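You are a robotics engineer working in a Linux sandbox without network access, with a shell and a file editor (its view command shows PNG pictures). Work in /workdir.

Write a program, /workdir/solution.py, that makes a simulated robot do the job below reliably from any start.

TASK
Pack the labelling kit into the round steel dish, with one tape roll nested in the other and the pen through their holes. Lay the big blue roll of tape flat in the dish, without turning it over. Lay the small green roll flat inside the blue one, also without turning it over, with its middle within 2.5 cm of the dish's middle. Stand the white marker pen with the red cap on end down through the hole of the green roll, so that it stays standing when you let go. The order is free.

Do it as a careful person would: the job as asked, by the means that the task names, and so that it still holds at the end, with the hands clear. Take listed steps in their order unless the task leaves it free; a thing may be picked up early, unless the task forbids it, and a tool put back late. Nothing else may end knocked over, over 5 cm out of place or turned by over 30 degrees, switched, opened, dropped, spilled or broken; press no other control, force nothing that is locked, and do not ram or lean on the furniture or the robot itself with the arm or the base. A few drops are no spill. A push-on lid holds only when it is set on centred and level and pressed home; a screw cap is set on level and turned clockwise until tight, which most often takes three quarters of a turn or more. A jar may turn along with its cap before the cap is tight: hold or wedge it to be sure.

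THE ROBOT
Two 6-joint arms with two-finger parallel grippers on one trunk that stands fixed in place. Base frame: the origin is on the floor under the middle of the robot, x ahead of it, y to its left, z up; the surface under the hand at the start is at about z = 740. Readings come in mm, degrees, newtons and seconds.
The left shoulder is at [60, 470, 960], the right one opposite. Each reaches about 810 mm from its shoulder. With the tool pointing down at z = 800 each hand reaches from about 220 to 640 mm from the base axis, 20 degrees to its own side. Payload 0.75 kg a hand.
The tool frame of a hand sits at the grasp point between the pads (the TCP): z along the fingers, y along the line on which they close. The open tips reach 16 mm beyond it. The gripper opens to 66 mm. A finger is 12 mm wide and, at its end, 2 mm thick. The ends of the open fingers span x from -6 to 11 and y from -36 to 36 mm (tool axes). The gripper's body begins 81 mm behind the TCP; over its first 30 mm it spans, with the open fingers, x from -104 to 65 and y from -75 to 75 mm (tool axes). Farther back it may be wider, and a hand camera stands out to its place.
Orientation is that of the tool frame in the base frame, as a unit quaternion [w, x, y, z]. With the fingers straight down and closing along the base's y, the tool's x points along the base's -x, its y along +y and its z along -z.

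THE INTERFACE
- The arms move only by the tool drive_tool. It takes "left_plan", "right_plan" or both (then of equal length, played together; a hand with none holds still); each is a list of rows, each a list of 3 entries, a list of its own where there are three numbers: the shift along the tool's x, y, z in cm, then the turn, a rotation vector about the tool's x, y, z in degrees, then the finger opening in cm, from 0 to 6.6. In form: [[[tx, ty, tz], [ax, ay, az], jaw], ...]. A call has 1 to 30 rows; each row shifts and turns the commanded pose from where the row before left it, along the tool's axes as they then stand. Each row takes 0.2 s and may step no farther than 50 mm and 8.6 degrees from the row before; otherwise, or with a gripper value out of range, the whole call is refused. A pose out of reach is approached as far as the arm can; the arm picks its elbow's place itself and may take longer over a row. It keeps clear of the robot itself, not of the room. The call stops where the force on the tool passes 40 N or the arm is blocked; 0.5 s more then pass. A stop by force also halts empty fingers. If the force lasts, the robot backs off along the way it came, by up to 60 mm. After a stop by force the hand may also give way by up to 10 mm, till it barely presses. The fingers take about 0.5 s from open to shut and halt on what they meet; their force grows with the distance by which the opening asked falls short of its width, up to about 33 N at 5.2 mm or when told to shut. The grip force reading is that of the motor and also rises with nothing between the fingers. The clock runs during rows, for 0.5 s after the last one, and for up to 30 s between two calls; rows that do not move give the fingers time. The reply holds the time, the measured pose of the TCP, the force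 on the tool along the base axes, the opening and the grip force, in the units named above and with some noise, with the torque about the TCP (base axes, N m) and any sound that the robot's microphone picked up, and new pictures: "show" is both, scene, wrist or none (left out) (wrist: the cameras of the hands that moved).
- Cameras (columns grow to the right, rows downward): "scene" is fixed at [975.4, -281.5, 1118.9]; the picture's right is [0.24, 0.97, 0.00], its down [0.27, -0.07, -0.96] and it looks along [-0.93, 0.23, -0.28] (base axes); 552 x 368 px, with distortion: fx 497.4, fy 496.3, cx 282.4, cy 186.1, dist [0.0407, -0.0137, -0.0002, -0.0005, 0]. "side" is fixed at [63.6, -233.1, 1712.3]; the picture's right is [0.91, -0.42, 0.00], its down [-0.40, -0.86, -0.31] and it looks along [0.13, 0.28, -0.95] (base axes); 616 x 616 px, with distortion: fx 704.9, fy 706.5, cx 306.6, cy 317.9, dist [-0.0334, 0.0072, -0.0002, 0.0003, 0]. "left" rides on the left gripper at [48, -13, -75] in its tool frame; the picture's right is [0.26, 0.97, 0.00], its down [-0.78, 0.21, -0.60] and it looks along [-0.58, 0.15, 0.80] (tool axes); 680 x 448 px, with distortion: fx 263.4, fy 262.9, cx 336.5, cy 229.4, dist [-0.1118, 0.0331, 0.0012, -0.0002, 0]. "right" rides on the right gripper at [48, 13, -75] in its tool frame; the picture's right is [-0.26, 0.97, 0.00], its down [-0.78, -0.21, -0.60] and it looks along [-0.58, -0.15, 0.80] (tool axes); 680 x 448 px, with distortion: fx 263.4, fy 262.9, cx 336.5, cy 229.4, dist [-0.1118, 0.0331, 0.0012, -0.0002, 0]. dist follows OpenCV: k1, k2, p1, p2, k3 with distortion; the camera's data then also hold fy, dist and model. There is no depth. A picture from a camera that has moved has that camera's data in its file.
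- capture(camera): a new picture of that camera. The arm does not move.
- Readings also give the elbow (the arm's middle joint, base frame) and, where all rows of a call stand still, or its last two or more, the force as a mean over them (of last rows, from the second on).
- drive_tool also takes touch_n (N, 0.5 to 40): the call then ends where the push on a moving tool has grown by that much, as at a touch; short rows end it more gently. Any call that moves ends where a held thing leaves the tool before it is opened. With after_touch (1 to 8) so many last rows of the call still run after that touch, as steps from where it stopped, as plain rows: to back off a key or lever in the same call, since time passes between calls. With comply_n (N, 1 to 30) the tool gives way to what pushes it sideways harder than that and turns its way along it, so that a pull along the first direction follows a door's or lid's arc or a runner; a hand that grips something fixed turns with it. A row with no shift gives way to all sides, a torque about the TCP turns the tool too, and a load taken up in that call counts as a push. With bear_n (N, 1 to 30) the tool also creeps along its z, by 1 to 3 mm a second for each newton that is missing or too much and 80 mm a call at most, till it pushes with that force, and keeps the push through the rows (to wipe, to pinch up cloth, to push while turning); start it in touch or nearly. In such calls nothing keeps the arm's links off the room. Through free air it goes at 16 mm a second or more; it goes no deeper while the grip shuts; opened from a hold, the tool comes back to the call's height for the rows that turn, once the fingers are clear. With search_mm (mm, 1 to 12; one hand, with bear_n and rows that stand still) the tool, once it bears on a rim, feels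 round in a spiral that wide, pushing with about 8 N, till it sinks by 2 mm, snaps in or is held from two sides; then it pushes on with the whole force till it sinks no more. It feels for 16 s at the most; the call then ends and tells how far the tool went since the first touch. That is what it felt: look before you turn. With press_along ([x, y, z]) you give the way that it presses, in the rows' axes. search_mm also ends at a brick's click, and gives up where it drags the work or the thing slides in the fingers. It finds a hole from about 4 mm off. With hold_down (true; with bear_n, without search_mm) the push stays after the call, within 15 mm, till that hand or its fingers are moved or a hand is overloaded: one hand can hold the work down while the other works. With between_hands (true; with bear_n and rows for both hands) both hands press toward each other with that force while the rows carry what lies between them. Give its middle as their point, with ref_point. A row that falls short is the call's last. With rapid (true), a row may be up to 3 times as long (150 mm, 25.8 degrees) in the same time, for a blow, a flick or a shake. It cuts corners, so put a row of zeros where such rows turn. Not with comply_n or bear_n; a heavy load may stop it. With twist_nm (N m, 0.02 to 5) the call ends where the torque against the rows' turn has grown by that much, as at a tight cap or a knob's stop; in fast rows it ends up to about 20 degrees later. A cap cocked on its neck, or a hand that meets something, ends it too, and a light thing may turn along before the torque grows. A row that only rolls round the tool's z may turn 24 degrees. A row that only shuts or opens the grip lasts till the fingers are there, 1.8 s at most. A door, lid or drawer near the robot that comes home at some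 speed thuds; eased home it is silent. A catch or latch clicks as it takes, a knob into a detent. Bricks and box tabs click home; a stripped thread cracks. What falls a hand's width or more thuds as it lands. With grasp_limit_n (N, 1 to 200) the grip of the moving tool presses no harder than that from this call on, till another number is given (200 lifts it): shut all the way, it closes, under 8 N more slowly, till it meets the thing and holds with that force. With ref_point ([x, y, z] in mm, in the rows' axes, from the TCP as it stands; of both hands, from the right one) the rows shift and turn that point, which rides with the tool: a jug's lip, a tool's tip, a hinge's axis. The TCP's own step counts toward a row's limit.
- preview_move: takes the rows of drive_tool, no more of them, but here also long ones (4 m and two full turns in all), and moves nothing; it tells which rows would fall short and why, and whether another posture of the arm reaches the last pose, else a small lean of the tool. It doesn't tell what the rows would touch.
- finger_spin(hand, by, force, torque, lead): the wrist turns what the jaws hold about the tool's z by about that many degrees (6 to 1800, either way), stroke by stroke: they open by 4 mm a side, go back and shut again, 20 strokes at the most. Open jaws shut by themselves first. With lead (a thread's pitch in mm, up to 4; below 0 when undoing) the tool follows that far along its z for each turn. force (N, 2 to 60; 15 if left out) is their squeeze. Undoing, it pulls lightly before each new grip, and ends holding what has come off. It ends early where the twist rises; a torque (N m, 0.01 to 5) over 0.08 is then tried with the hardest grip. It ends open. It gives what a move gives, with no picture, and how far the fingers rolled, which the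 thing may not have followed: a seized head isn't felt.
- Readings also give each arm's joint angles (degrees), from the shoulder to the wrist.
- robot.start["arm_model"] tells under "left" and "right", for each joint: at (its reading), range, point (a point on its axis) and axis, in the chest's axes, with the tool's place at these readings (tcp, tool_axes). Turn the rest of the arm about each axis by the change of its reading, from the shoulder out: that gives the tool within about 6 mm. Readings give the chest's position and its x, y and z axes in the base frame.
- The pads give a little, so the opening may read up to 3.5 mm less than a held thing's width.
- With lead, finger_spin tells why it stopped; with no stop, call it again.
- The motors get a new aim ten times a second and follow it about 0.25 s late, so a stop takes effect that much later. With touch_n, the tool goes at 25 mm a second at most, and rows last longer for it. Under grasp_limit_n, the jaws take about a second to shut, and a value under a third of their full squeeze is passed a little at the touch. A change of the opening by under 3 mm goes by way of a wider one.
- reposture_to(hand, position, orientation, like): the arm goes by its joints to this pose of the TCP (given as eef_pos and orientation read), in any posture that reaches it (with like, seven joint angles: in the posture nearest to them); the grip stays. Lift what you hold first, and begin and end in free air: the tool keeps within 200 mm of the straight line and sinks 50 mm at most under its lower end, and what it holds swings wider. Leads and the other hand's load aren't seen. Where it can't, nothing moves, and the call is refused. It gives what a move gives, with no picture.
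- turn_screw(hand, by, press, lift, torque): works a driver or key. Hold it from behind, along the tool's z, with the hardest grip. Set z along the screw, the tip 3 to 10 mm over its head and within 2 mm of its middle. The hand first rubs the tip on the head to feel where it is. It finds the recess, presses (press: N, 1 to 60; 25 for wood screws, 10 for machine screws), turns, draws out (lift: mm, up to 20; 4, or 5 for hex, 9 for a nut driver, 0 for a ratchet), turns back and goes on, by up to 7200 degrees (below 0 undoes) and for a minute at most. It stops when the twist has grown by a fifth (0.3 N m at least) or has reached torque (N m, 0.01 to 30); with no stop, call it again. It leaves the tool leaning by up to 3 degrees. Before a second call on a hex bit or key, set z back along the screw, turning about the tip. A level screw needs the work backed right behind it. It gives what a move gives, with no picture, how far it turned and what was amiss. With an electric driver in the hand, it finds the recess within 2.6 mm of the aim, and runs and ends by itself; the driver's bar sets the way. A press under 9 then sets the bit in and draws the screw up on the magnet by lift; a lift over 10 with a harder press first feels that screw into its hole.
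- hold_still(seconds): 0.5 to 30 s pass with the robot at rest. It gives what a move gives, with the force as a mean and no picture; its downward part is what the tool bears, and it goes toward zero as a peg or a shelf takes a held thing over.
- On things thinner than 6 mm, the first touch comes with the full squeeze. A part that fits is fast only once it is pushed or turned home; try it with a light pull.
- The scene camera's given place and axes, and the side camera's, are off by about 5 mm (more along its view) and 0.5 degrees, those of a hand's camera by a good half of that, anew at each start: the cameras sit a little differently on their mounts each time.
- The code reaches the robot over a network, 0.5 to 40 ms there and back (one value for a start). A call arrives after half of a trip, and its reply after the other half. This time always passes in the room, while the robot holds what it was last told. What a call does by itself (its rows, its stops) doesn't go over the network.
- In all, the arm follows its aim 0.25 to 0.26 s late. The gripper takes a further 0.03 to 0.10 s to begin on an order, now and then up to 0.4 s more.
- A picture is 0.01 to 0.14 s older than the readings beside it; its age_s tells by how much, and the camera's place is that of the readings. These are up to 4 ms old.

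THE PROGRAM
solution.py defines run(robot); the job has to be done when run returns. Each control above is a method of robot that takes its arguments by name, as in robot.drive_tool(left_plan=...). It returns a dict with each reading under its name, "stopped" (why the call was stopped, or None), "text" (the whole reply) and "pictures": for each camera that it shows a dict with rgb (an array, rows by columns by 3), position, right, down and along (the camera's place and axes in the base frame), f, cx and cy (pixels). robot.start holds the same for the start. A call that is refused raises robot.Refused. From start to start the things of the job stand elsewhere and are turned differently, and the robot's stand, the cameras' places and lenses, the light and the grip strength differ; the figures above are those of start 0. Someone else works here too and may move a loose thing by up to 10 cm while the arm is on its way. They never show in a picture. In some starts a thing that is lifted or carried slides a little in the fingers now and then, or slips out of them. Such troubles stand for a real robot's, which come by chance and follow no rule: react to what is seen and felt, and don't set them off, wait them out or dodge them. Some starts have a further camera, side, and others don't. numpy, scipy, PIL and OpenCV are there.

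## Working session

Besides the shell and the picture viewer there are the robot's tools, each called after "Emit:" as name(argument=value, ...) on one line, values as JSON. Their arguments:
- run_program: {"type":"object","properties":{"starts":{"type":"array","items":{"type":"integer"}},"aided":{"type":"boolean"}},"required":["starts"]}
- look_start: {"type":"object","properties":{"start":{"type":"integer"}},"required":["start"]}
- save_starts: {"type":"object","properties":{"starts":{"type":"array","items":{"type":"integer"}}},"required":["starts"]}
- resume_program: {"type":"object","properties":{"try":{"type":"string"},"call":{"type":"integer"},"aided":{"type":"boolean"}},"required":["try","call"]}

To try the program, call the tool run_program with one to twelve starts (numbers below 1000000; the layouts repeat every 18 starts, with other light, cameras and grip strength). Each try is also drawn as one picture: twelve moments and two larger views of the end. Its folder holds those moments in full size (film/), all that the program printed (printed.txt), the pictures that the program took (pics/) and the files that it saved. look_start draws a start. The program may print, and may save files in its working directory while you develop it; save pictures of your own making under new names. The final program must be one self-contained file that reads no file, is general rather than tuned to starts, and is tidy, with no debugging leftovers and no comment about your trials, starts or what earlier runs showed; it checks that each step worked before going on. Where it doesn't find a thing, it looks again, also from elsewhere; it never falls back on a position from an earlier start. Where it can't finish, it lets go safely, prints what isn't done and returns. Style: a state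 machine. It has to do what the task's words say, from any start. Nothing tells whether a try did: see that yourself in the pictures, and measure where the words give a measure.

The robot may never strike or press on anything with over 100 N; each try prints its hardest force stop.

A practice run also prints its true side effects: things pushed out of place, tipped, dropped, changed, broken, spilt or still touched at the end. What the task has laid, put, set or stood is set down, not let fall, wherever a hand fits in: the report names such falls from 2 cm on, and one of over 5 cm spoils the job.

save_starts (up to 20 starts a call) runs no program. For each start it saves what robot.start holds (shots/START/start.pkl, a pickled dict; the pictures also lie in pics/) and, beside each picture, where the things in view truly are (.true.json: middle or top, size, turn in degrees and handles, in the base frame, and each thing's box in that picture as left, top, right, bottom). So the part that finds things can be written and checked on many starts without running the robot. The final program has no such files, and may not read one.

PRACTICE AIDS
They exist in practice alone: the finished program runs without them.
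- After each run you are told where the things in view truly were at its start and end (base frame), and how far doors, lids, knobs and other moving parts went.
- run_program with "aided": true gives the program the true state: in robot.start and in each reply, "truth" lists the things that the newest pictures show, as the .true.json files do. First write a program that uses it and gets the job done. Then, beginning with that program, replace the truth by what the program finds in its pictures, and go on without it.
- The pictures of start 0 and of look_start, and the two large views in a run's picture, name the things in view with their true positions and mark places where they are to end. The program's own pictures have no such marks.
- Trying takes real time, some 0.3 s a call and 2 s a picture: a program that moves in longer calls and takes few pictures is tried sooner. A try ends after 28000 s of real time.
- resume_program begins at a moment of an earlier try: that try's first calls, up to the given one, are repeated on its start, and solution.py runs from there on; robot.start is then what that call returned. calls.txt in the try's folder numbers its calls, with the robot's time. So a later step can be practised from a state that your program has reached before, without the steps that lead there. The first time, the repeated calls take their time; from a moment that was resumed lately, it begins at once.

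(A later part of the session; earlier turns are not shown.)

Emit:
run_program(starts=[3,7,8,9,10,11], aided=true)

```text
start 3: the program ran to its end; ended at 239 s after 119 calls; force stops 0; side effects: none; picture: runs/012_start3/film.png
truly, at the start (base frame, mm): masking tape middle [331.0, 282.0, 752.0], turned -66.0 degrees; steel parts dish middle [303.0, 5.0, 761.0], turned 56.0 degrees; insulating tape middle [398.0, -246.0, 749.0], turned 96.0 degrees; parts dish top [303.0, 5.0, 754.0], turned 56.0 degrees; marker pen middle [435.0, 160.0, 749.0], turned -90.0 degrees; dial cord pulley middle [497.0, 215.0, 756.0], turned to 0.0 degrees (shut 0.0, open 360.0); three pulley bracket middle [505.0, 212.0, 753.0], turned -90.0 degrees; dial cord pulley middle [507.0, 233.0, 744.0], turned to -0.0 degrees (shut 0.0, open 360.0); sorting tray middle [528.0, -35.0, 750.0], turned -90.0 degrees; snapped dial cord middle [547.0, 254.0, 751.0]; pulled tuning knob middle [530.0, -300.0, 749.0], turned -90.0 degrees; dial cord spring middle [564.0, 273.0, 742.0], turned -19.0 degrees; pulled tone knob middle [515.0, -355.0, 749.0], turned -10.0 degrees; 8 mm pan head screw middle [592.0, 246.0, 742.0], turned -72.0 degrees; 13 mm flat washer middle [523.0, 329.0, 740.0], turned -39.0 degrees; snapped dial cord middle [600.0, 252.0, 748.0]
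truly, at the end (base frame, mm): masking tape middle [302.0, 4.0, 766.0], turned 5.0 degrees; steel parts dish middle [302.0, 6.0, 761.0], turned 57.0 degrees; insulating tape middle [310.0, 6.0, 763.0], turned 67.0 degrees; parts dish top [302.0, 6.0, 754.0], turned 57.0 degrees; marker pen middle [309.0, 5.0, 821.0], turned -99.0 degrees; 12.2 mm crowned washer middle [507.0, 352.0, 743.0], turned -19.0 degrees; pulled tone knob middle [515.0, -355.0, 749.0], turned -10.0 degrees; dial cord pulley middle [497.0, 215.0, 756.0], turned to 0.0 degrees (shut 0.0, open 360.0); dial cord pulley middle [520.0, 422.0, 749.0], turned to -0.0 degrees (shut 0.0, open 360.0); 13 mm flat washer middle [523.0, 329.0, 740.0], turned -39.0 degrees; sponge middle [470.0, -520.0, 756.0]; pulled tuning knob middle [530.0, -300.0, 749.0], turned -90.0 degrees; dial cord pulley middle [507.0, 233.0, 744.0], turned to -0.0 degrees (shut 0.0, open 360.0); two pulley bracket middle [530.0, 410.0, 746.0], turned -90.0 degrees; dial pointer carriage middle [538.0, 379.0, 747.0], turned -86.0 degrees; three pulley bracket middle [505.0, 212.0, 753.0], turned -90.0 degrees
truly, parts that move: dial cord pulley turns from 0 (shut) to 360 (open) degrees: 0 at the start, 0 to 0 on the way, 0 at the end; dial cord pulley turns from 0 (shut) to 360 (open) degrees: -0 at the start, -0 to -0 on the way, -0 at the end; dial cord pulley turns from 0 (shut) to 360 (open) degrees: -0 at the start, -0 to -0 on the way, -0 at the end; dial cord pulley turns from 0 (shut) to 360 (open) degrees: -0 at the start, -0 to -0 on the way, -0 at the end; dial cord pulley turns from 0 (shut) to 360 (open) degrees: -0 at the start, -0 to -0 on the way, -0 at the end; dial cord pulley turns from 0 (shut) to 360 (open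) degrees: 0 at the start, 0 to 0 on the way, 0 at the end
cho sea app gra car low rel ins cho sea app gra car low rel ins cho sea app gra car low rel ins cho fin res
RESULT ['blue', 'green', 'pen'] {'blue': 1, 'green': 1, 'pen': 1} calls 119 t 239.0 shift [array([ 4.6, -2.2, -1.9]), array([-3.1, -0.1, -1.9])]

start 7: the program ran to its end; ended at 606 s after 327 calls; force stops 1, the hardest at 40 N; side effects: none; picture: runs/012_start7/film.png
truly, at the start (base frame, mm): masking tape middle [250.0, 196.0, 752.0], turned -91.0 degrees; steel parts dish middle [271.0, -20.0, 761.0], turned 7.0 degrees; insulating tape middle [321.0, -229.0, 749.0], turned -106.0 degrees; parts dish top [271.0, -20.0, 754.0], turned 7.0 degrees; marker pen middle [399.0, 85.0, 749.0], turned -89.0 degrees; dial cord pulley middle [447.0, 165.0, 756.0], turned to 0.0 degrees (shut 0.0, open 360.0); sorting tray middle [478.0, -85.0, 750.0], turned -90.0 degrees; three pulley bracket middle [455.0, 162.0, 753.0], turned -90.0 degrees; dial cord pulley middle [457.0, 183.0, 744.0], turned to -0.0 degrees (shut 0.0, open 360.0); pulled tuning knob middle [480.0, -350.0, 749.0], turned -90.0 degrees; snapped dial cord middle [497.0, 204.0, 751.0]; 6 mm pan head screw middle [496.0, 191.0, 742.0], turned -158.0 degrees; tuner circuit board middle [580.0, -275.0, 749.0], turned -82.0 degrees; 5 mm pan head screw middle [486.0, 213.0, 742.0], turned -81.0 degrees; 6 mm pan head screw middle [489.0, 218.0, 742.0], turned -65.0 degrees; split washer middle [479.0, 234.0, 740.0], turned -28.0 degrees
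truly, at the end (base frame, mm): masking tape middle [288.0, -24.0, 766.0], turned -11.0 degrees; steel parts dish middle [285.0, -27.0, 761.0], turned 14.0 degrees; insulating tape middle [289.0, -17.0, 763.0], turned 161.0 degrees; parts dish top [285.0, -27.0, 754.0], turned 14.0 degrees; marker pen middle [399.0, 85.0, 749.0], turned -89.0 degrees; pulled tone knob middle [465.0, -405.0, 749.0], turned -10.0 degrees; pulled tuning knob middle [480.0, -350.0, 749.0], turned -90.0 degrees; two pulley bracket middle [480.0, 360.0, 746.0], turned -90.0 degrees; dial pointer carriage middle [488.0, 329.0, 747.0], turned -86.0 degrees; pulled tone knob middle [515.0, -395.0, 749.0], turned -50.0 degrees; dial cord pulley middle [447.0, 165.0, 756.0], turned to 0.0 degrees (shut 0.0, open 360.0); sponge middle [420.0, -570.0, 756.0]; snapped dial cord middle [497.0, 204.0, 751.0]; three pulley bracket middle [455.0, 162.0, 753.0], turned -90.0 degrees; tuner circuit board middle [580.0, -275.0, 749.0], turned -82.0 degrees; bath start button middle [545.0, -565.0, 774.0], slid to -0.0 (shut 0.0, open 2.0)
truly, parts that move: dial cord pulley turns from 0 (shut) to 360 (open) degrees: 0 at the start, 0 to 0 on the way, 0 at the end; dial cord pulley turns from 0 (shut) to 360 (open) degrees: -0 at the start, -0 to -0 on the way, -0 at the end; dial cord pulley turns from 0 (shut) to 360 (open) degrees: -0 at the start, -0 to -0 on the way, -0 at the end; dial cord pulley turns from 0 (shut) to 360 (open) degrees: 0 at the start, 0 to 0 on the way, 0 at the end; dial cord pulley turns from 0 (shut) to 360 (open) degrees: -0 at the start, -0 to -0 on the way, -0 at the end; dial cord pulley turns from 0 (shut) to 360 (open) degrees: -0 at the start, -0 to -0 on the way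, -0 at the end; bath start button slides from 0 (shut) to 2 (open) mm: -0 at the start, -0 to -0 on the way, -0 at the end; receiver tuning knob turns from 0 (shut) to 270 (open) degrees: 0 at the start, 0 to 0 on the way, 0 at the end
cho sea app gra cho sea app cho sea app gra car low rel ins cho sea app gra car low rel ins cho sea app gra car low put cho sea app gra car los ins cho sea app gra car low put cho sea app gra cho sea app gra car low put cho fin res
  !! call 126 stopped in row 3 (right hand): the force on the tool passed its limit at 40 N (the readings are from after the stop); the commanded pose is now the measured one ["right joints allow a turn about the tool's z of: [70.0, -270.0]", 'stops so far: 1, the hardest at 40 N', 'stopped in row 3 (right hand): the force on the tool passed its limit at 40 N (the readings are from after the stop); the commanded pose is now the measured one']
Not done: the blue roll is not laid flat in the dish
Not done: the green roll is not laid flat in the blue one
Not done: the pen is not standing in the green roll
RESULT [] {'blue': 8, 'green': 1} calls 327 t 606.3 shift [array([ 5.1,  0.9, -8.3]), array([-0.7,  4.1,  0.5])]

start 8: the program ran to its end; ended at 310 s after 148 calls; force stops 0; side effects: none; picture: runs/012_start8/film.png
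truly, at the start (base frame, mm): masking tape middle [344.0, 224.0, 752.0], turned -108.0 degrees; steel parts dish middle [291.0, -11.0, 761.0], turned -14.0 degrees; insulating tape middle [432.0, -329.0, 749.0], turned 108.0 degrees; parts dish top [291.0, -11.0, 754.0], turned -14.0 degrees; marker pen middle [429.0, 27.0, 749.0], turned -86.0 degrees; dial cord pulley middle [497.0, 115.0, 756.0], turned to 0.0 degrees (shut 0.0, open 360.0); three pulley bracket middle [505.0, 112.0, 753.0], turned -90.0 degrees; dial cord pulley middle [507.0, 133.0, 744.0], turned to -0.0 degrees (shut 0.0, open 360.0); snapped dial cord middle [547.0, 154.0, 751.0]; 7 mm pan head screw middle [492.0, 227.0, 742.0], turned -39.0 degrees; 7 mm pan head screw middle [498.0, 228.0, 742.0], turned -36.0 degrees; 7 mm pan head screw middle [527.0, 196.0, 742.0], turned 147.0 degrees; 5 mm pan head screw middle [504.0, 225.0, 742.0], turned 119.0 degrees; 5 mm pan head screw middle [497.0, 235.0, 742.0], turned -8.0 degrees; 5 mm pan head screw middle [492.0, 239.0, 742.0], turned 93.0 degrees; 5 mm pan head screw middle [503.0, 231.0, 742.0], turned 174.0 degrees
truly, at the end (base frame, mm): masking tape middle [289.0, -12.0, 766.0], turned 121.0 degrees; steel parts dish middle [292.0, -9.0, 761.0], turned -14.0 degrees; insulating tape middle [296.0, -8.0, 763.0], turned 79.0 degrees; parts dish top [292.0, -9.0, 754.0], turned -14.0 degrees; marker pen middle [295.0, -8.0, 821.0], turned 103.0 degrees; dial cord pulley middle [520.0, 322.0, 749.0], turned to -0.0 degrees (shut 0.0, open 360.0); two pulley bracket middle [529.0, 310.0, 746.0], turned -90.0 degrees; pulled tuning knob middle [530.0, -400.0, 749.0], turned -90.0 degrees; pulled tone knob middle [515.0, -455.0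, 749.0], turned -10.0 degrees; dial pointer carriage middle [538.0, 279.0, 747.0], turned -86.0 degrees; pulled tone knob middle [565.0, -445.0, 749.0], turned -50.0 degrees; cross screwdriver middle [505.0, 560.0, 755.0], turned -82.0 degrees; dial cord pulley middle [497.0, 115.0, 756.0], turned to 0.0 degrees (shut 0.0, open 360.0); dial cord pulley middle [507.0, 133.0, 744.0], turned to -0.0 degrees (shut 0.0, open 360.0); 12.8 mm crowned washer middle [564.0, 196.0, 740.0], turned -56.0 degrees; snapped dial cord middle [547.0, 154.0, 751.0]
truly, parts that move: dial cord pulley turns from 0 (shut) to 360 (open) degrees: 0 at the start, 0 to 0 on the way, 0 at the end; dial cord pulley turns from 0 (shut) to 360 (open) degrees: -0 at the start, -0 to -0 on the way, -0 at the end; dial cord pulley turns from 0 (shut) to 360 (open) degrees: 0 at the start, 0 to 0 on the way, -0 at the end; dial cord pulley turns from 0 (shut) to 360 (open) degrees: -0 at the start, -0 to -0 on the way, -0 at the end; dial cord pulley turns from 0 (shut) to 360 (open) degrees: -0 at the start, -0 to -0 on the way, -0 at the end
cho sea app gra cho sea app gra car low rel ins cho sea app gra car low rel ins cho sea app gra car low rel ins cho fin res
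RESULT ['blue', 'green', 'pen'] {'blue': 2, 'green': 1, 'pen': 1} calls 148 t 309.9 shift [array([-2.3, -2.4,  2.3]), array([-4. , -1.2,  2. ])]

start 9: the program ran to its end; ended at 349 s after 168 calls; force stops 0; side effects: none; picture: runs/012_start9/film.png
truly, at the start (base frame, mm): masking tape middle [281.0, 284.0, 752.0], turned -152.0 degrees; steel parts dish middle [338.0, -79.0, 761.0], turned -94.0 degrees; insulating tape middle [342.0, -303.0, 749.0], turned 32.0 degrees; parts dish top [338.0, -79.0, 754.0], turned -94.0 degrees; marker pen middle [372.0, 121.0, 749.0], turned 107.0 degrees; pulled tuning knob middle [480.0, -350.0, 749.0], turned -90.0 degrees; pulled tone knob middle [465.0, -405.0, 749.0], turned -10.0 degrees; pulled tone knob middle [515.0, -395.0, 749.0], turned -50.0 degrees; tuner circuit board middle [580.0, -275.0, 749.0], turned -82.0 degrees; sorting tray middle [478.0, -85.0, 750.0], turned -90.0 degrees; dial cord pulley middle [447.0, 165.0, 756.0], turned to 0.0 degrees (shut 0.0, open 360.0); three pulley bracket middle [455.0, 162.0, 753.0], turned -90.0 degrees; dial cord pulley middle [456.0, 167.0, 747.0], turned to -0.0 degrees (shut 0.0, open 360.0); dial cord pulley middle [457.0, 183.0, 744.0], turned to -0.0 degrees (shut 0.0, open 360.0); sponge middle [420.0, -570.0, 756.0]; snapped dial cord middle [497.0, 204.0, 751.0]
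truly, at the end (base frame, mm): masking tape middle [345.0, -79.0, 766.0], turned -80.0 degrees; steel parts dish middle [338.0, -79.0, 761.0], turned -94.0 degrees; insulating tape middle [338.0, -78.0, 763.0], turned -48.0 degrees; parts dish top [338.0, -79.0, 754.0], turned -94.0 degrees; marker pen middle [337.0, -82.0, 821.0], turned -45.0 degrees; pulled tone knob middle [465.0, -405.0, 749.0], turned -10.0 degrees; 7 mm pan head screw middle [442.0, 277.0, 742.0], turned -39.0 degrees; 7 mm pan head screw middle [448.0, 278.0, 742.0], turned -36.0 degrees; pulled tuning knob middle [480.0, -350.0, 749.0], turned -90.0 degrees; 7 mm pan head screw middle [477.0, 245.0, 742.0], turned 147.0 degrees; 7 mm pan head screw middle [485.0, 262.0, 742.0], turned 1.0 degrees; pulled tone knob middle [515.0, -395.0, 749.0], turned -50.0 degrees; split washer middle [479.0, 234.0, 740.0], turned -28.0 degrees; dial cord pulley middle [447.0, 165.0, 756.0], turned to 0.0 degrees (shut 0.0, open 360.0); dial cord pulley middle [457.0, 183.0, 744.0], turned to -0.0 degrees (shut 0.0, open 360.0); 7 mm pan head screw middle [500.0, 244.0, 742.0], turned -25.0 degrees
truly, parts that move: dial cord pulley turns from 0 (shut) to 360 (open) degrees: 0 at the start, 0 to 0 on the way, 0 at the end; dial cord pulley turns from 0 (shut) to 360 (open) degrees: -0 at the start, -0 to -0 on the way, -0 at the end; dial cord pulley turns from 0 (shut) to 360 (open) degrees: -0 at the start, -0 to -0 on the way, -0 at the end; dial cord pulley turns from 0 (shut) to 360 (open) degrees: -0 at the start, -0 to -0 on the way, -0 at the end; dial cord pulley turns from 0 (shut) to 360 (open) degrees: -0 at the start, -0 to -0 on the way, -0 at the end; dial cord pulley turns from 0 (shut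) to 360 (open) degrees: -0 at the start, -0 to -0 on the way, -0 at the end; bath start button slides from 0 (shut) to 2 (open) mm: -0 at the start, -0 to -0 on the way, -0 at the end
cho sea app gra car low rel ins cho sea app gra car low rel ins cho sea app gra car low put cho sea app gra car low rel ins cho fin res
RESULT ['blue', 'green', 'pen'] {'blue': 1, 'green': 1, 'pen': 2} calls 168 t 348.9 shift [array([ 1.5, -1.5, -1.2]), array([ 3.8, -0.8,  0.6])]

start 10: the program ran to its end; ended at 256 s after 132 calls; force stops 0; side effects: none; picture: runs/012_start10/film.png
truly, at the start (base frame, mm): masking tape middle [266.0, 179.0, 752.0], turned -95.0 degrees; steel parts dish middle [265.0, -67.0, 761.0], turned 31.0 degrees; insulating tape middle [333.0, -245.0, 749.0], turned 69.0 degrees; parts dish top [265.0, -67.0, 754.0], turned 31.0 degrees; marker pen middle [391.0, 126.0, 749.0], turned -70.0 degrees; dial cord pulley middle [447.0, 115.0, 756.0], turned to 0.0 degrees (shut 0.0, open 360.0); three pulley bracket middle [455.0, 112.0, 753.0], turned -90.0 degrees; sorting tray middle [478.0, -135.0, 750.0], turned -90.0 degrees; dial cord pulley middle [457.0, 133.0, 744.0], turned to -0.0 degrees (shut 0.0, open 360.0); snapped dial cord middle [497.0, 154.0, 751.0]; 6 mm pan head screw middle [496.0, 141.0, 742.0], turned -158.0 degrees; 5 mm pan head screw middle [486.0, 163.0, 742.0], turned -81.0 degrees; 6 mm pan head screw middle [489.0, 168.0, 742.0], turned -65.0 degrees; 5 mm pan head screw middle [470.0, 195.0, 742.0], turned 107.0 degrees; split washer middle [479.0, 184.0, 740.0], turned -28.0 degrees; 7 mm pan head screw middle [477.0, 195.0, 742.0], turned 147.0 degrees
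truly, at the end (base frame, mm): masking tape middle [269.0, -67.0, 766.0], turned -51.0 degrees; steel parts dish middle [265.0, -67.0, 761.0], turned 31.0 degrees; insulating tape middle [263.0, -73.0, 763.0], turned 38.0 degrees; parts dish top [265.0, -67.0, 754.0], turned 31.0 degrees; marker pen middle [265.0, -75.0, 821.0], turned -101.0 degrees; dial cord pulley middle [470.0, 322.0, 749.0], turned to -0.0 degrees (shut 0.0, open 360.0); pulled tuning knob middle [480.0, -400.0, 749.0], turned -90.0 degrees; 5 mm pan head screw middle [442.0, 239.0, 742.0], turned 93.0 degrees; two pulley bracket middle [480.0, 310.0, 746.0], turned -90.0 degrees; 12.2 mm crowned washer middle [457.0, 252.0, 743.0], turned -19.0 degrees; 5 mm pan head screw middle [449.0, 240.0, 742.0], turned 68.0 degrees; 5 mm pan head screw middle [447.0, 235.0, 742.0], turned -8.0 degrees; 4 mm pan head screw middle [454.0, 244.0, 742.0], turned 53.0 degrees; 7 mm pan head screw middle [442.0, 227.0, 742.0], turned -39.0 degrees; pulled tone knob middle [465.0, -455.0, 749.0], turned -10.0 degrees; 7 mm pan head screw middle [448.0, 228.0, 742.0], turned -36.0 degrees
truly, parts that move: dial cord pulley turns from 0 (shut) to 360 (open) degrees: 0 at the start, 0 to 0 on the way, 0 at the end; dial cord pulley turns from 0 (shut) to 360 (open) degrees: -0 at the start, -0 to -0 on the way, -0 at the end; dial cord pulley turns from 0 (shut) to 360 (open) degrees: 0 at the start, 0 to 0 on the way, -0 at the end; dial cord pulley turns from 0 (shut) to 360 (open) degrees: -0 at the start, -0 to -0 on the way, -0 at the end; dial cord pulley turns from 0 (shut) to 360 (open) degrees: -0 at the start, -0 to -0 on the way, -0 at the end
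cho sea app gra car low rel ins cho sea app gra car low rel ins cho sea app gra car low rel ins cho fin res
RESULT ['blue', 'green', 'pen'] {'blue': 1, 'green': 1, 'pen': 1} calls 132 t 256.1 shift [array([ 0.9, -0.5,  0.7]), array([-0.4,  3. , -2.7])]

start 11: the program ran to its end; ended at 380 s after 184 calls; force stops 0; side effects: none; picture: runs/012_start11/film.png
truly, at the start (base frame, mm): masking tape middle [288.0, 233.0, 752.0], turned -42.0 degrees; steel parts dish middle [320.0, 24.0, 761.0], turned 8.0 degrees; insulating tape middle [372.0, -343.0, 749.0], turned 4.0 degrees; parts dish top [320.0, 24.0, 754.0], turned 8.0 degrees; marker pen middle [435.0, 60.0, 749.0], turned -90.0 degrees; dial cord pulley middle [497.0, 115.0, 756.0], turned to 0.0 degrees (shut 0.0, open 360.0); three pulley bracket middle [505.0, 112.0, 753.0], turned -90.0 degrees; dial cord pulley middle [507.0, 133.0, 744.0], turned to -0.0 degrees (shut 0.0, open 360.0); 7 mm pan head screw middle [492.0, 227.0, 742.0], turned -39.0 degrees; snapped dial cord middle [547.0, 154.0, 751.0]; 7 mm pan head screw middle [498.0, 228.0, 742.0], turned -36.0 degrees; 6 mm pan head screw middle [512.0, 229.0, 742.0], turned -112.0 degrees; 5 mm pan head screw middle [504.0, 249.0, 745.0], turned -96.0 degrees; 8 mm pan head screw middle [506.0, 253.0, 746.0], turned 52.0 degrees; dial cord spring middle [564.0, 173.0, 742.0], turned -19.0 degrees; 12.8 mm crowned washer middle [564.0, 196.0, 740.0], turned -56.0 degrees
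truly, at the end (base frame, mm): masking tape middle [322.0, 22.0, 766.0], turned 37.0 degrees; steel parts dish middle [320.0, 24.0, 761.0], turned 8.0 degrees; insulating tape middle [329.0, 25.0, 763.0], turned -50.0 degrees; parts dish top [320.0, 24.0, 754.0], turned 8.0 degrees; marker pen middle [333.0, 24.0, 821.0], turned 96.0 degrees; dial cord pulley middle [520.0, 322.0, 749.0], turned to -0.0 degrees (shut 0.0, open 360.0); two pulley bracket middle [530.0, 310.0, 746.0], turned -90.0 degrees; pulled tuning knob middle [530.0, -400.0, 749.0], turned -90.0 degrees; pulled tone knob middle [515.0, -455.0, 749.0], turned -10.0 degrees; dial pointer carriage middle [538.0, 279.0, 747.0], turned -86.0 degrees; dial cord pulley middle [550.0, 301.0, 749.0], turned to -0.0 degrees (shut 0.0, open 360.0); pulled tone knob middle [565.0, -445.0, 749.0], turned -50.0 degrees; cross screwdriver middle [505.0, 560.0, 755.0], turned -82.0 degrees; dial cord pulley middle [497.0, 115.0, 756.0], turned to 0.0 degrees (shut 0.0, open 360.0); dial cord pulley middle [507.0, 133.0, 744.0], turned to -0.0 degrees (shut 0.0, open 360.0); dial cord pulley middle [506.0, 117.0, 747.0], turned to -0.0 degrees (shut 0.0, open 360.0)
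truly, parts that move: dial cord pulley turns from 0 (shut) to 360 (open) degrees: 0 at the start, 0 to 0 on the way, 0 at the end; dial cord pulley turns from 0 (shut) to 360 (open) degrees: -0 at the start, -0 to -0 on the way, -0 at the end; dial cord pulley turns from 0 (shut) to 360 (open) degrees: -0 at the start, -0 to -0 on the way, -0 at the end; dial cord pulley turns from 0 (shut) to 360 (open) degrees: -0 at the start, -0 to -0 on the way, -0 at the end; dial cord pulley turns from 0 (shut) to 360 (open) degrees: -0 at the start, -0 to -0 on the way, -0 at the end; dial cord pulley turns from 0 (shut) to 360 (open) degrees: -0 at the start, -0 to -0 on the way, -0 at the end
cho sea app gra car low rel ins cho sea app gra cho sea app cho sea app gra car low rel ins cho sea app gra car low put cho sea app gra car low rel ins cho fin res
RESULT ['blue', 'green', 'pen'] {'blue': 1, 'green': 3, 'pen': 2} calls 184 t 380.5 shift [array([-0. , -0.7, -3.8]), array([1.7, 0.2, 0.4])]
```

```bash
cd /workdir; ls; ls runs | tail -30; cat src/p0_head.py src/p4_job.py
```

```text
__pycache__
build.sh
dev
mont.py
pics
runs
shots
solution.py
src
src_v1
start0
tools_list.py
v
002_start0
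003_start9
004_start3
004_start9
006_start2
007_start2
008_start2
009_start2
010_start2
011_start0
011_start1
011_start3
011_start4
011_start5
011_start6
012_start10
012_start11
012_start3
012_start7
012_start8
012_start9
"""Pack the labelling kit: blue roll into the dish, green roll into the blue one, pen on end in the green one.

A hand picks each thing under its own camera. While it sets the thing down, the camera of the other hand
measures the thing against its target. Lengths are in mm and angles in degrees, in the base frame.
"""
import copy
from collections import Counter, namedtuple
from enum import Enum, auto

import cv2
import numpy as np
from scipy.spatial.transform import Rotation

AHEAD, LEFT, UP = np.eye(3)

TABLE_Z = 740.0
BENCH = (150.0, 700.0, -520.0, 520.0)           # the part of the table that is searched: x and y bounds
TRUNK_FRONT, TRUNK_TOP = 172.0, 833.0           # the slab that carries the arms
DISH_RADIUS, DISH_FLOOR_RADIUS, DISH_FOOT_RADIUS = 75.0, 63.0, 65.0
# The dish's rim above the table, above its floor and above the foot of its outer wall.
DISH_HEIGHT, DISH_DEPTH, DISH_FOOT_DEPTH = 41.0, 27.0, 29.0
FLOOR_Z = TABLE_Z + DISH_HEIGHT - DISH_DEPTH

# outer, core and hole are radii; bite is how far the finger tips reach down the wall.
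Roll = namedtuple("Roll", "outer core hole height bite")
ROLLS = {"blue": Roll(56.0, 41.3, 38.0, 25.0, 16.0), "green": Roll(31.0, 20.4, 17.4, 19.0, 12.0)}

# Along the pen from its flat tail: red plug, white barrel, dark collar, red cap.
PEN_PLUG, PEN_COLLAR, PEN_CAP, PEN_LENGTH = 8.2, 88.0, 90.0, 135.0
PEN_PLUG_RADIUS, PEN_RADIUS, PEN_CAP_RADIUS, PEN_TIP_RADIUS = 8.2, 8.5, 8.9, 6.5

# Of a roll or the dish: the middle of its top, and its axis. Of the pen: its tail, and the way to its cap.
Pose = namedtuple("Pose", "point axis")
# The TCP and the tool's axes.
Hand = namedtuple("Hand", "point axes")

FULL_OPENING = 66.0
FINGER_MIDDLE, FINGER_REACH = 3.0, 16.0         # the finger tips along the tool's x and z
CAMERA_PLACE = np.array([48.0, 0.0, -75.0])


# ---------------------------------------------------------------- geometry

def unit(v):
    return v / np.linalg.norm(v, axis=-1, keepdims=True)


def turn(vector):
    """The rotation matrix of a rotation vector."""
    return cv2.Rodrigues(np.radians(np.asarray(vector, float)))[0]


def turn_between(start, end):
    """The rotation vector, in base axes, that takes one rotation matrix to another."""
    return Rotation.from_matrix(end @ start.T).as_rotvec(degrees=True)


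def angle(a, b):
    return np.degrees(np.arctan2(np.linalg.norm(np.cross(a, b)), a @ b))


def swing(a, b):
    """The smallest rotation that takes direction a to direction b."""
    normal = np.cross(a, b)
    return turn(normal * angle(a, b) / max(np.linalg.norm(normal), 1e-12))


def heading(degrees):
    return np.array([np.cos(np.radians(degrees)), np.sin(np.radians(degrees)), 0.0])


def across(v, axis):
    """The part of v that is square to the axis."""
    return v - np.multiply.outer(v @ axis, axis)


def spokes(axis, count):
    """Directions evenly spread round an axis."""
    phase = np.arange(count) * 2 * np.pi / count
    return np.column_stack([np.cos(phase), np.sin(phase), 0 * phase]) @ swing(UP, axis).T


def level_distance(a, b):
    return np.linalg.norm((a - b)[..., :2], axis=-1)


def middle(name, pose):
    return pose.point + (PEN_LENGTH / 2 * pose.axis if name == "pen" else 0)


def lies(pose):
    """Whether the pen is about level."""
    return abs(pose.axis[2]) < 0.4


def hand_axes(head, tilt=0.0):
    """Fingers down with the camera facing the heading, then tilted toward that heading."""
    return turn(head * UP) @ np.diag([-1.0, 1.0, -1.0]) @ turn(-tilt * LEFT)


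def raised(hand, height):
    return Hand(hand.point + height * UP, hand.axes)


def backed(hand, distance):
    return Hand(hand.point - distance * hand.axes[:, 2], hand.axes)


def grip_of(pose, hand):
    """A pose in the tool's frame."""
    return Pose(hand.axes.T @ (pose.point - hand.point), hand.axes.T @ pose.axis)


def pose_of(grip, hand):
    return Pose(hand.point + hand.axes @ grip.point, hand.axes @ grip.axis)


def hand_for(pose, grip, axes):
    """The hand that has a thing in this pose by this grip, turned as little as can be from the given axes."""
    axes = swing(axes @ grip.axis, pose.axis) @ axes
    return Hand(pose.point - axes @ grip.point, axes)


# ---------------------------------------------------------------- the job

class State(Enum):
    CHOOSE = auto()         # take up the first thing that isn't in place
    SEARCH = auto()         # find it and the dish
    APPROACH = auto()       # plan, and look at it from close by
    GRASP = auto()          # go down to it, shut the fingers and lift it
    CARRY = auto()          # bring it over the dish and the other hand's camera beside it
    LOWER = auto()          # steer it down onto its seat
    RELEASE = auto()        # let go and draw back
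    INSPECT = auto()        # measure all that should be in place by now
    LOST = auto()           # it has left the fingers
    PUT_DOWN = auto()       # lay it on the table again
    FINISH = auto()         # hands clear, and tell what isn't done


TASKS = {"blue": "the blue roll is not laid flat in the dish",
         "green": "the green roll is not laid flat in the blue one",
         "pen": "the pen is not standing in the green roll"}
ATTEMPTS = 8                    # for each thing
LIFT = HOVER + FLOOR_Z - TABLE_Z                # a thing is carried this high over the table
LEVELS = (36.0, 9.0, -2.0)      # heights over its seat at which a thing is measured on its way down
LOOKOUTS = [(x, y, head, tilt) for x, y in ((280, 180), (420, 180), (300, 330)) for head in (0, -50)
            for tilt in (0, 25)]


class Job:
    def __init__(self, robot):
        self.robot = robot
        self.where = {}                     # the last known pose of each thing
        self.arms = [Arm(robot, side, Room(self.where)) for side in ("left", "right")]
        self.unused = {camera: View(picture) for camera, picture in robot.start["pictures"].items()}
        self.fixed_cameras = [camera for camera in robot.start["pictures"] if camera in ("side", "scene")]
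        self.free_spot = None               # where the blue roll has lain
        self.done = set()
        self.attempts = Counter()
        self.name = None                    # the thing in work
        self.holder = self.watcher = None
        self.plan = None
        self.grip = None                    # the thing's pose in the holder's tool frame, as last measured
        self.stations = []                  # pairs of hands for the watcher

    def run(self):
        state = State.CHOOSE
        while state:
            state = getattr(self, state.name.lower())()

    # States

    def choose(self):
        self.name = next((name for name in THINGS if name not in self.done), None)
        if self.name is None or self.attempts[self.name] == ATTEMPTS:
            return State.FINISH
        self.attempts[self.name] += 1
        return State.SEARCH

    def search(self):
        if "dish" in self.where and self.name in self.where:
            return State.APPROACH
        sightings = {name: [] for name in ("dish", *THINGS) if name not in self.where}
        for views in self.surveys():
            for name, fits in sightings.items():
                fits += [fit for camera, view in views.items()
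                         if (fit := sight(name, view, camera in self.fixed_cameras))]
                if pose := agreed(name, fits):
                    self.where[name] = pose
            if "dish" in self.where and self.name in self.where:
                return State.APPROACH
        return State.FINISH

    def approach(self):
        self.plan = plan_job(self.arms, self.name, self.where, self.free_spot if "blue" in self.done else None)
        if self.plan is None:
            del self.where[self.name]
            return State.CHOOSE
        self.holder, self.grip = self.plan.arm, self.plan.grip
        self.watcher = next(arm for arm in self.arms if arm is not self.holder)
        self.watcher.park()
        self.holder.jaw = FULL_OPENING
        if not self.holder.travel(lookout(self.name, self.plan.pick)):
            return State.CHOOSE
        expected = self.where.pop(self.name)
        fit = seek(self.name, [self.holder.look()], expected, 130)
        if fit is None:
            return State.CHOOSE
        self.where[self.name] = fit.pose
        if level_distance(fit.pose.point, expected.point) > 45 or angle(fit.pose.axis, expected.axis) > 15:
            return State.CHOOSE
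        return State.GRASP

    def grasp(self):
        arm, thing, pick = self.holder, THINGS[self.name], self.plan.pick
        arm.jaw = thing.gape
        for distance, tolerance in ((45.0, 12.0), (0.0, 5.0)):
            expected = self.where[self.name]
            pick = hand_for(expected, self.grip, pick.axes)
            arrived = arm.move(backed(pick, distance), 12.0, touching=distance == 0)
            fit = arrived and best_fit(self.name, [arm.look()], [expected], (10, 10, 2), 1.5)
            if not fit or np.linalg.norm(fit.pose.point - expected.point) > tolerance:
                arm.move(backed(arm.hand, LOOK_DISTANCE - distance))
                return State.CHOOSE
            self.where[self.name] = fit.pose
        pick = hand_for(self.where[self.name], self.grip, pick.axes)
        arm.move(raised(pick, -2.0 if self.name == "pen" else 0.0), 4.0, touching=True)
        arm.set_jaw(0.0)
        if not self.holds():
            arm.set_jaw(thing.gape)
            arm.move(backed(arm.hand, LOOK_DISTANCE))
            return State.CHOOSE
        self.plan = self.plan._replace(pick=arm.hand)
        arm.move(raised(arm.hand, LIFT), 15.0)
        if not self.holds():
            return State.CHOOSE
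        pose = self.where.pop(self.name)
        if self.name == "blue" and level_distance(pose.point, self.where["dish"].point) > 2 * DISH_RADIUS:
            self.free_spot = pose.point
        return State.PUT_DOWN if self.plan.rest else State.CARRY

    def carry(self):
        arm, dish = self.holder, self.where["dish"].point
        for hand, _, _ in ranked(seatings(arm, self.name, self.grip, dish), arm.joints):
            taken = np.vstack([arm.hull(hand), arm.hull(raised(hand, HOVER))])
            if stations := plan_stations(self.watcher, dish, taken):
                self.stations = stations
                arrived = arm.travel(raised(hand, HOVER), load_points(self.name, self.grip))
                if not self.holds():
                    return State.LOST
                return State.LOWER if arrived else State.PUT_DOWN
        return State.PUT_DOWN

    def lower(self):
        arm, thing = self.holder, THINGS[self.name]
        dish, level, height = self.where["dish"].point, -1, np.inf
        for _ in range(14):
            self.where[self.name] = pose_of(self.grip, arm.hand)
            seen = self.watch({self.name, thing.base})
            arm.set_jaw(0.0)
            if not self.holds():
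                return State.LOST
            if self.name not in seen or thing.base not in seen:
                return State.PUT_DOWN
            pose, goal = seen[self.name], seat(self.name, seen[thing.base].point)
            self.grip = grip_of(pose, arm.hand)
            before, height, tilt = height, pose.point[2] - goal.point[2], angle(pose.axis, UP)
            if level_distance(self.where["dish"].point, dish) > 50:
                arm.move(raised(arm.hand, max(HOVER - height, 0)), 10.0)
                self.watcher.park()
                del self.where[self.name]
                return State.CARRY
            shy = thing.shy * unit(across(arm.hand.axes[:, 1] * np.sign(self.grip.point[1]), UP))

            def aim(rise):
                return goal.point + rise * UP + shy * np.clip(1 - rise / 50, 0, 1)

            off = level_distance(pose.point, aim(height))
            print("   lower", level, "h %.1f off %.1f tilt %.1f" % (height, off, tilt), (pose.point - aim(height)).round(1))
            resting = level == len(LEVELS) - 1 and (height < 2 or before - 1 < height < 4)
            if resting and off < 5 and tilt < (2.0 if self.name == "pen" else 4.0):
                return State.RELEASE
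            if level > 0 and (off > 7 or tilt > 6 or height > LEVELS[level] + 10):
                level = 0
                arm.move(raised(arm.hand, LEVELS[0] - height), 6.0, touching=True)
            elif level < 0 or off < 2.5 and tilt < 2.0:
                level = min(level + 1, len(LEVELS) - 1)
            target = hand_for(Pose(aim(LEVELS[level]), UP), self.grip, arm.hand.axes)
            if arm.ease(target) < -15:
                return State.PUT_DOWN
            arm.move(target, 6.0, touching=level > 0)
        return State.PUT_DOWN

    def release(self):
        arm = self.holder
        arm.set_jaw(FULL_OPENING if self.name == "pen" else THINGS[self.name].width + 4)
        arm.move(backed(arm.hand, 30.0), 6.0, touching=True)
        arm.move(backed(arm.hand, 40.0))
        arm.park()
        return State.INSPECT

    def inspect(self):
        seen = self.watch({"dish", self.name, *self.done})
        self.done = {name for name in (*self.done, self.name) if in_place(name, seen)}
        for name in THINGS:
            if name in seen:
                print("   inspect", name, (seen[name].point - seat(name, seen[THINGS[name].base].point).point).round(1)
                      if THINGS[name].base in seen else None, angle(seen[name].axis, UP).round(1))
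        if self.name not in seen:
            del self.where[self.name]
        return State.CHOOSE

    def lost(self):
        self.where[self.name] = seat(self.name, self.where["dish"].point)
        self.holder.park()
        return State.INSPECT

    def put_down(self):
        arm, rest = self.holder, self.plan.rest or self.plan.pick
        self.where.pop(self.name, None)
        load = load_points(self.name, self.grip)
        arm.move(raised(arm.hand, max(TABLE_Z + LIFT - on_hand(load, arm.hand)[:, 2].min(), 0)), 10.0)
        self.watcher.park()
        arm.travel(raised(rest, LIFT), load)
        arm.move(raised(rest, -6.0 if self.plan.rest else -2.0), 8.0, touching=True)
        arm.set_jaw(THINGS[self.name].gape)
        arm.move(backed(arm.hand, LOOK_DISTANCE))
        self.where[self.name] = pose_of(self.plan.grip, rest)
        return State.CHOOSE

    def finish(self):
        for arm in self.arms:
            arm.park()
        for name, task in TASKS.items():
            if name not in self.done:
                print("Not done:", task)
        return None

    # Looking and feeling

    def holds(self):
        """Whether the holder's fingers are as far apart as the thing in work is wide."""
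        return abs(self.holder.opening - THINGS[self.name].width + 1) < 6

    def surveys(self):
        """Ever more views of the bench: those of the start, then from the fixed cameras, then from the hands."""
        views, self.unused = self.unused, {}
        yield views
        for arm in self.arms:
            arm.park()
        yield {camera: View(self.robot.capture(camera=camera)["pictures"][camera]) for camera in self.fixed_cameras}
        for x, y, head, tilt in LOOKOUTS:
            for arm in self.arms:
                side = np.sign(arm.shoulder[1])
                arm.travel(Hand(np.array([x, side * y, TABLE_Z + 230]), hand_axes(side * head, tilt)))
                yield {arm.side: arm.look()}

    def watch(self, wanted):
        """Measure the dish, what is in it and the thing in work, from further stations till the wanted are seen."""
        seen = {}
        for _ in self.stations:
            views = []
            for station in self.stations[0]:
                if np.linalg.norm(station.point - self.watcher.hand.point) > 15:
                    self.watcher.travel(station)
                views.append(self.watcher.look())
            self.stations[0].reverse()
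            expected = {name: self.where[name] for name in ("dish", self.name, *self.done)}
            seen = max(measure(views, expected, THINGS[self.name].anchor), seen, key=len)
            if wanted <= set(seen):
                break
            self.stations.append(self.stations.pop(0))
        self.where.update(seen)
        return seen


def sight(name, view, fixed):
    """Find a thing anywhere on the bench. A hand's camera, unlike a fixed one, may be some degrees off level."""
    z = TABLE_Z + HEIGHTS[name]
    for rise in (0,) if fixed else (0, 25):
        if name == "pen":
            guesses = [guess for guess in paired_guesses(view, z + rise)
                       if BENCH[0] < guess.point[0] < BENCH[1] and BENCH[2] < guess.point[1] < BENCH[3]]
        else:
            guesses = round_guesses(name, view, z + rise, BENCH)
        if fit := best_fit(name, [view], guesses, *(((15, 15, 2), 1.0) if fixed else ())):
            pose = fit.pose
            if name != "pen" and not fixed and angle(pose.axis, UP) < 8:
                pose = levelled(view, pose)[1]
            return Fit(Pose(np.r_[pose.point[:2], z], unit(across(pose.axis, UP)) if name == "pen" else UP), fit.support)
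    return None


def agreed(name, fits):
    """The pose on which the best supported group of fits agrees; None if that isn't enough to go by."""
    groups = [[fit for fit in fits if level_distance(fit.pose.point, other.pose.point) < 50] for other in fits]
    group = max(groups, key=lambda group: sum(fit.support for fit in group), default=[])
    if sum(fit.support for fit in group) < (2.8 if name == "dish" else 1):
        return None
    return Pose(np.median([fit.pose.point for fit in group], axis=0), max(group, key=lambda fit: fit.support).pose.axis)


def in_place(name, seen):
    """Whether a thing is seen upright on its seat."""
    base = THINGS[name].base
    if name not in seen or base not in seen:
        return False
    pose, goal = seen[name], seat(name, seen[base].point)
    return level_distance(pose.point, goal.point) < 12 and abs(pose.point[2] - goal.point[2]) < 5 and angle(pose.axis, UP) < 6


def run(robot):
    Job(robot).run()
```

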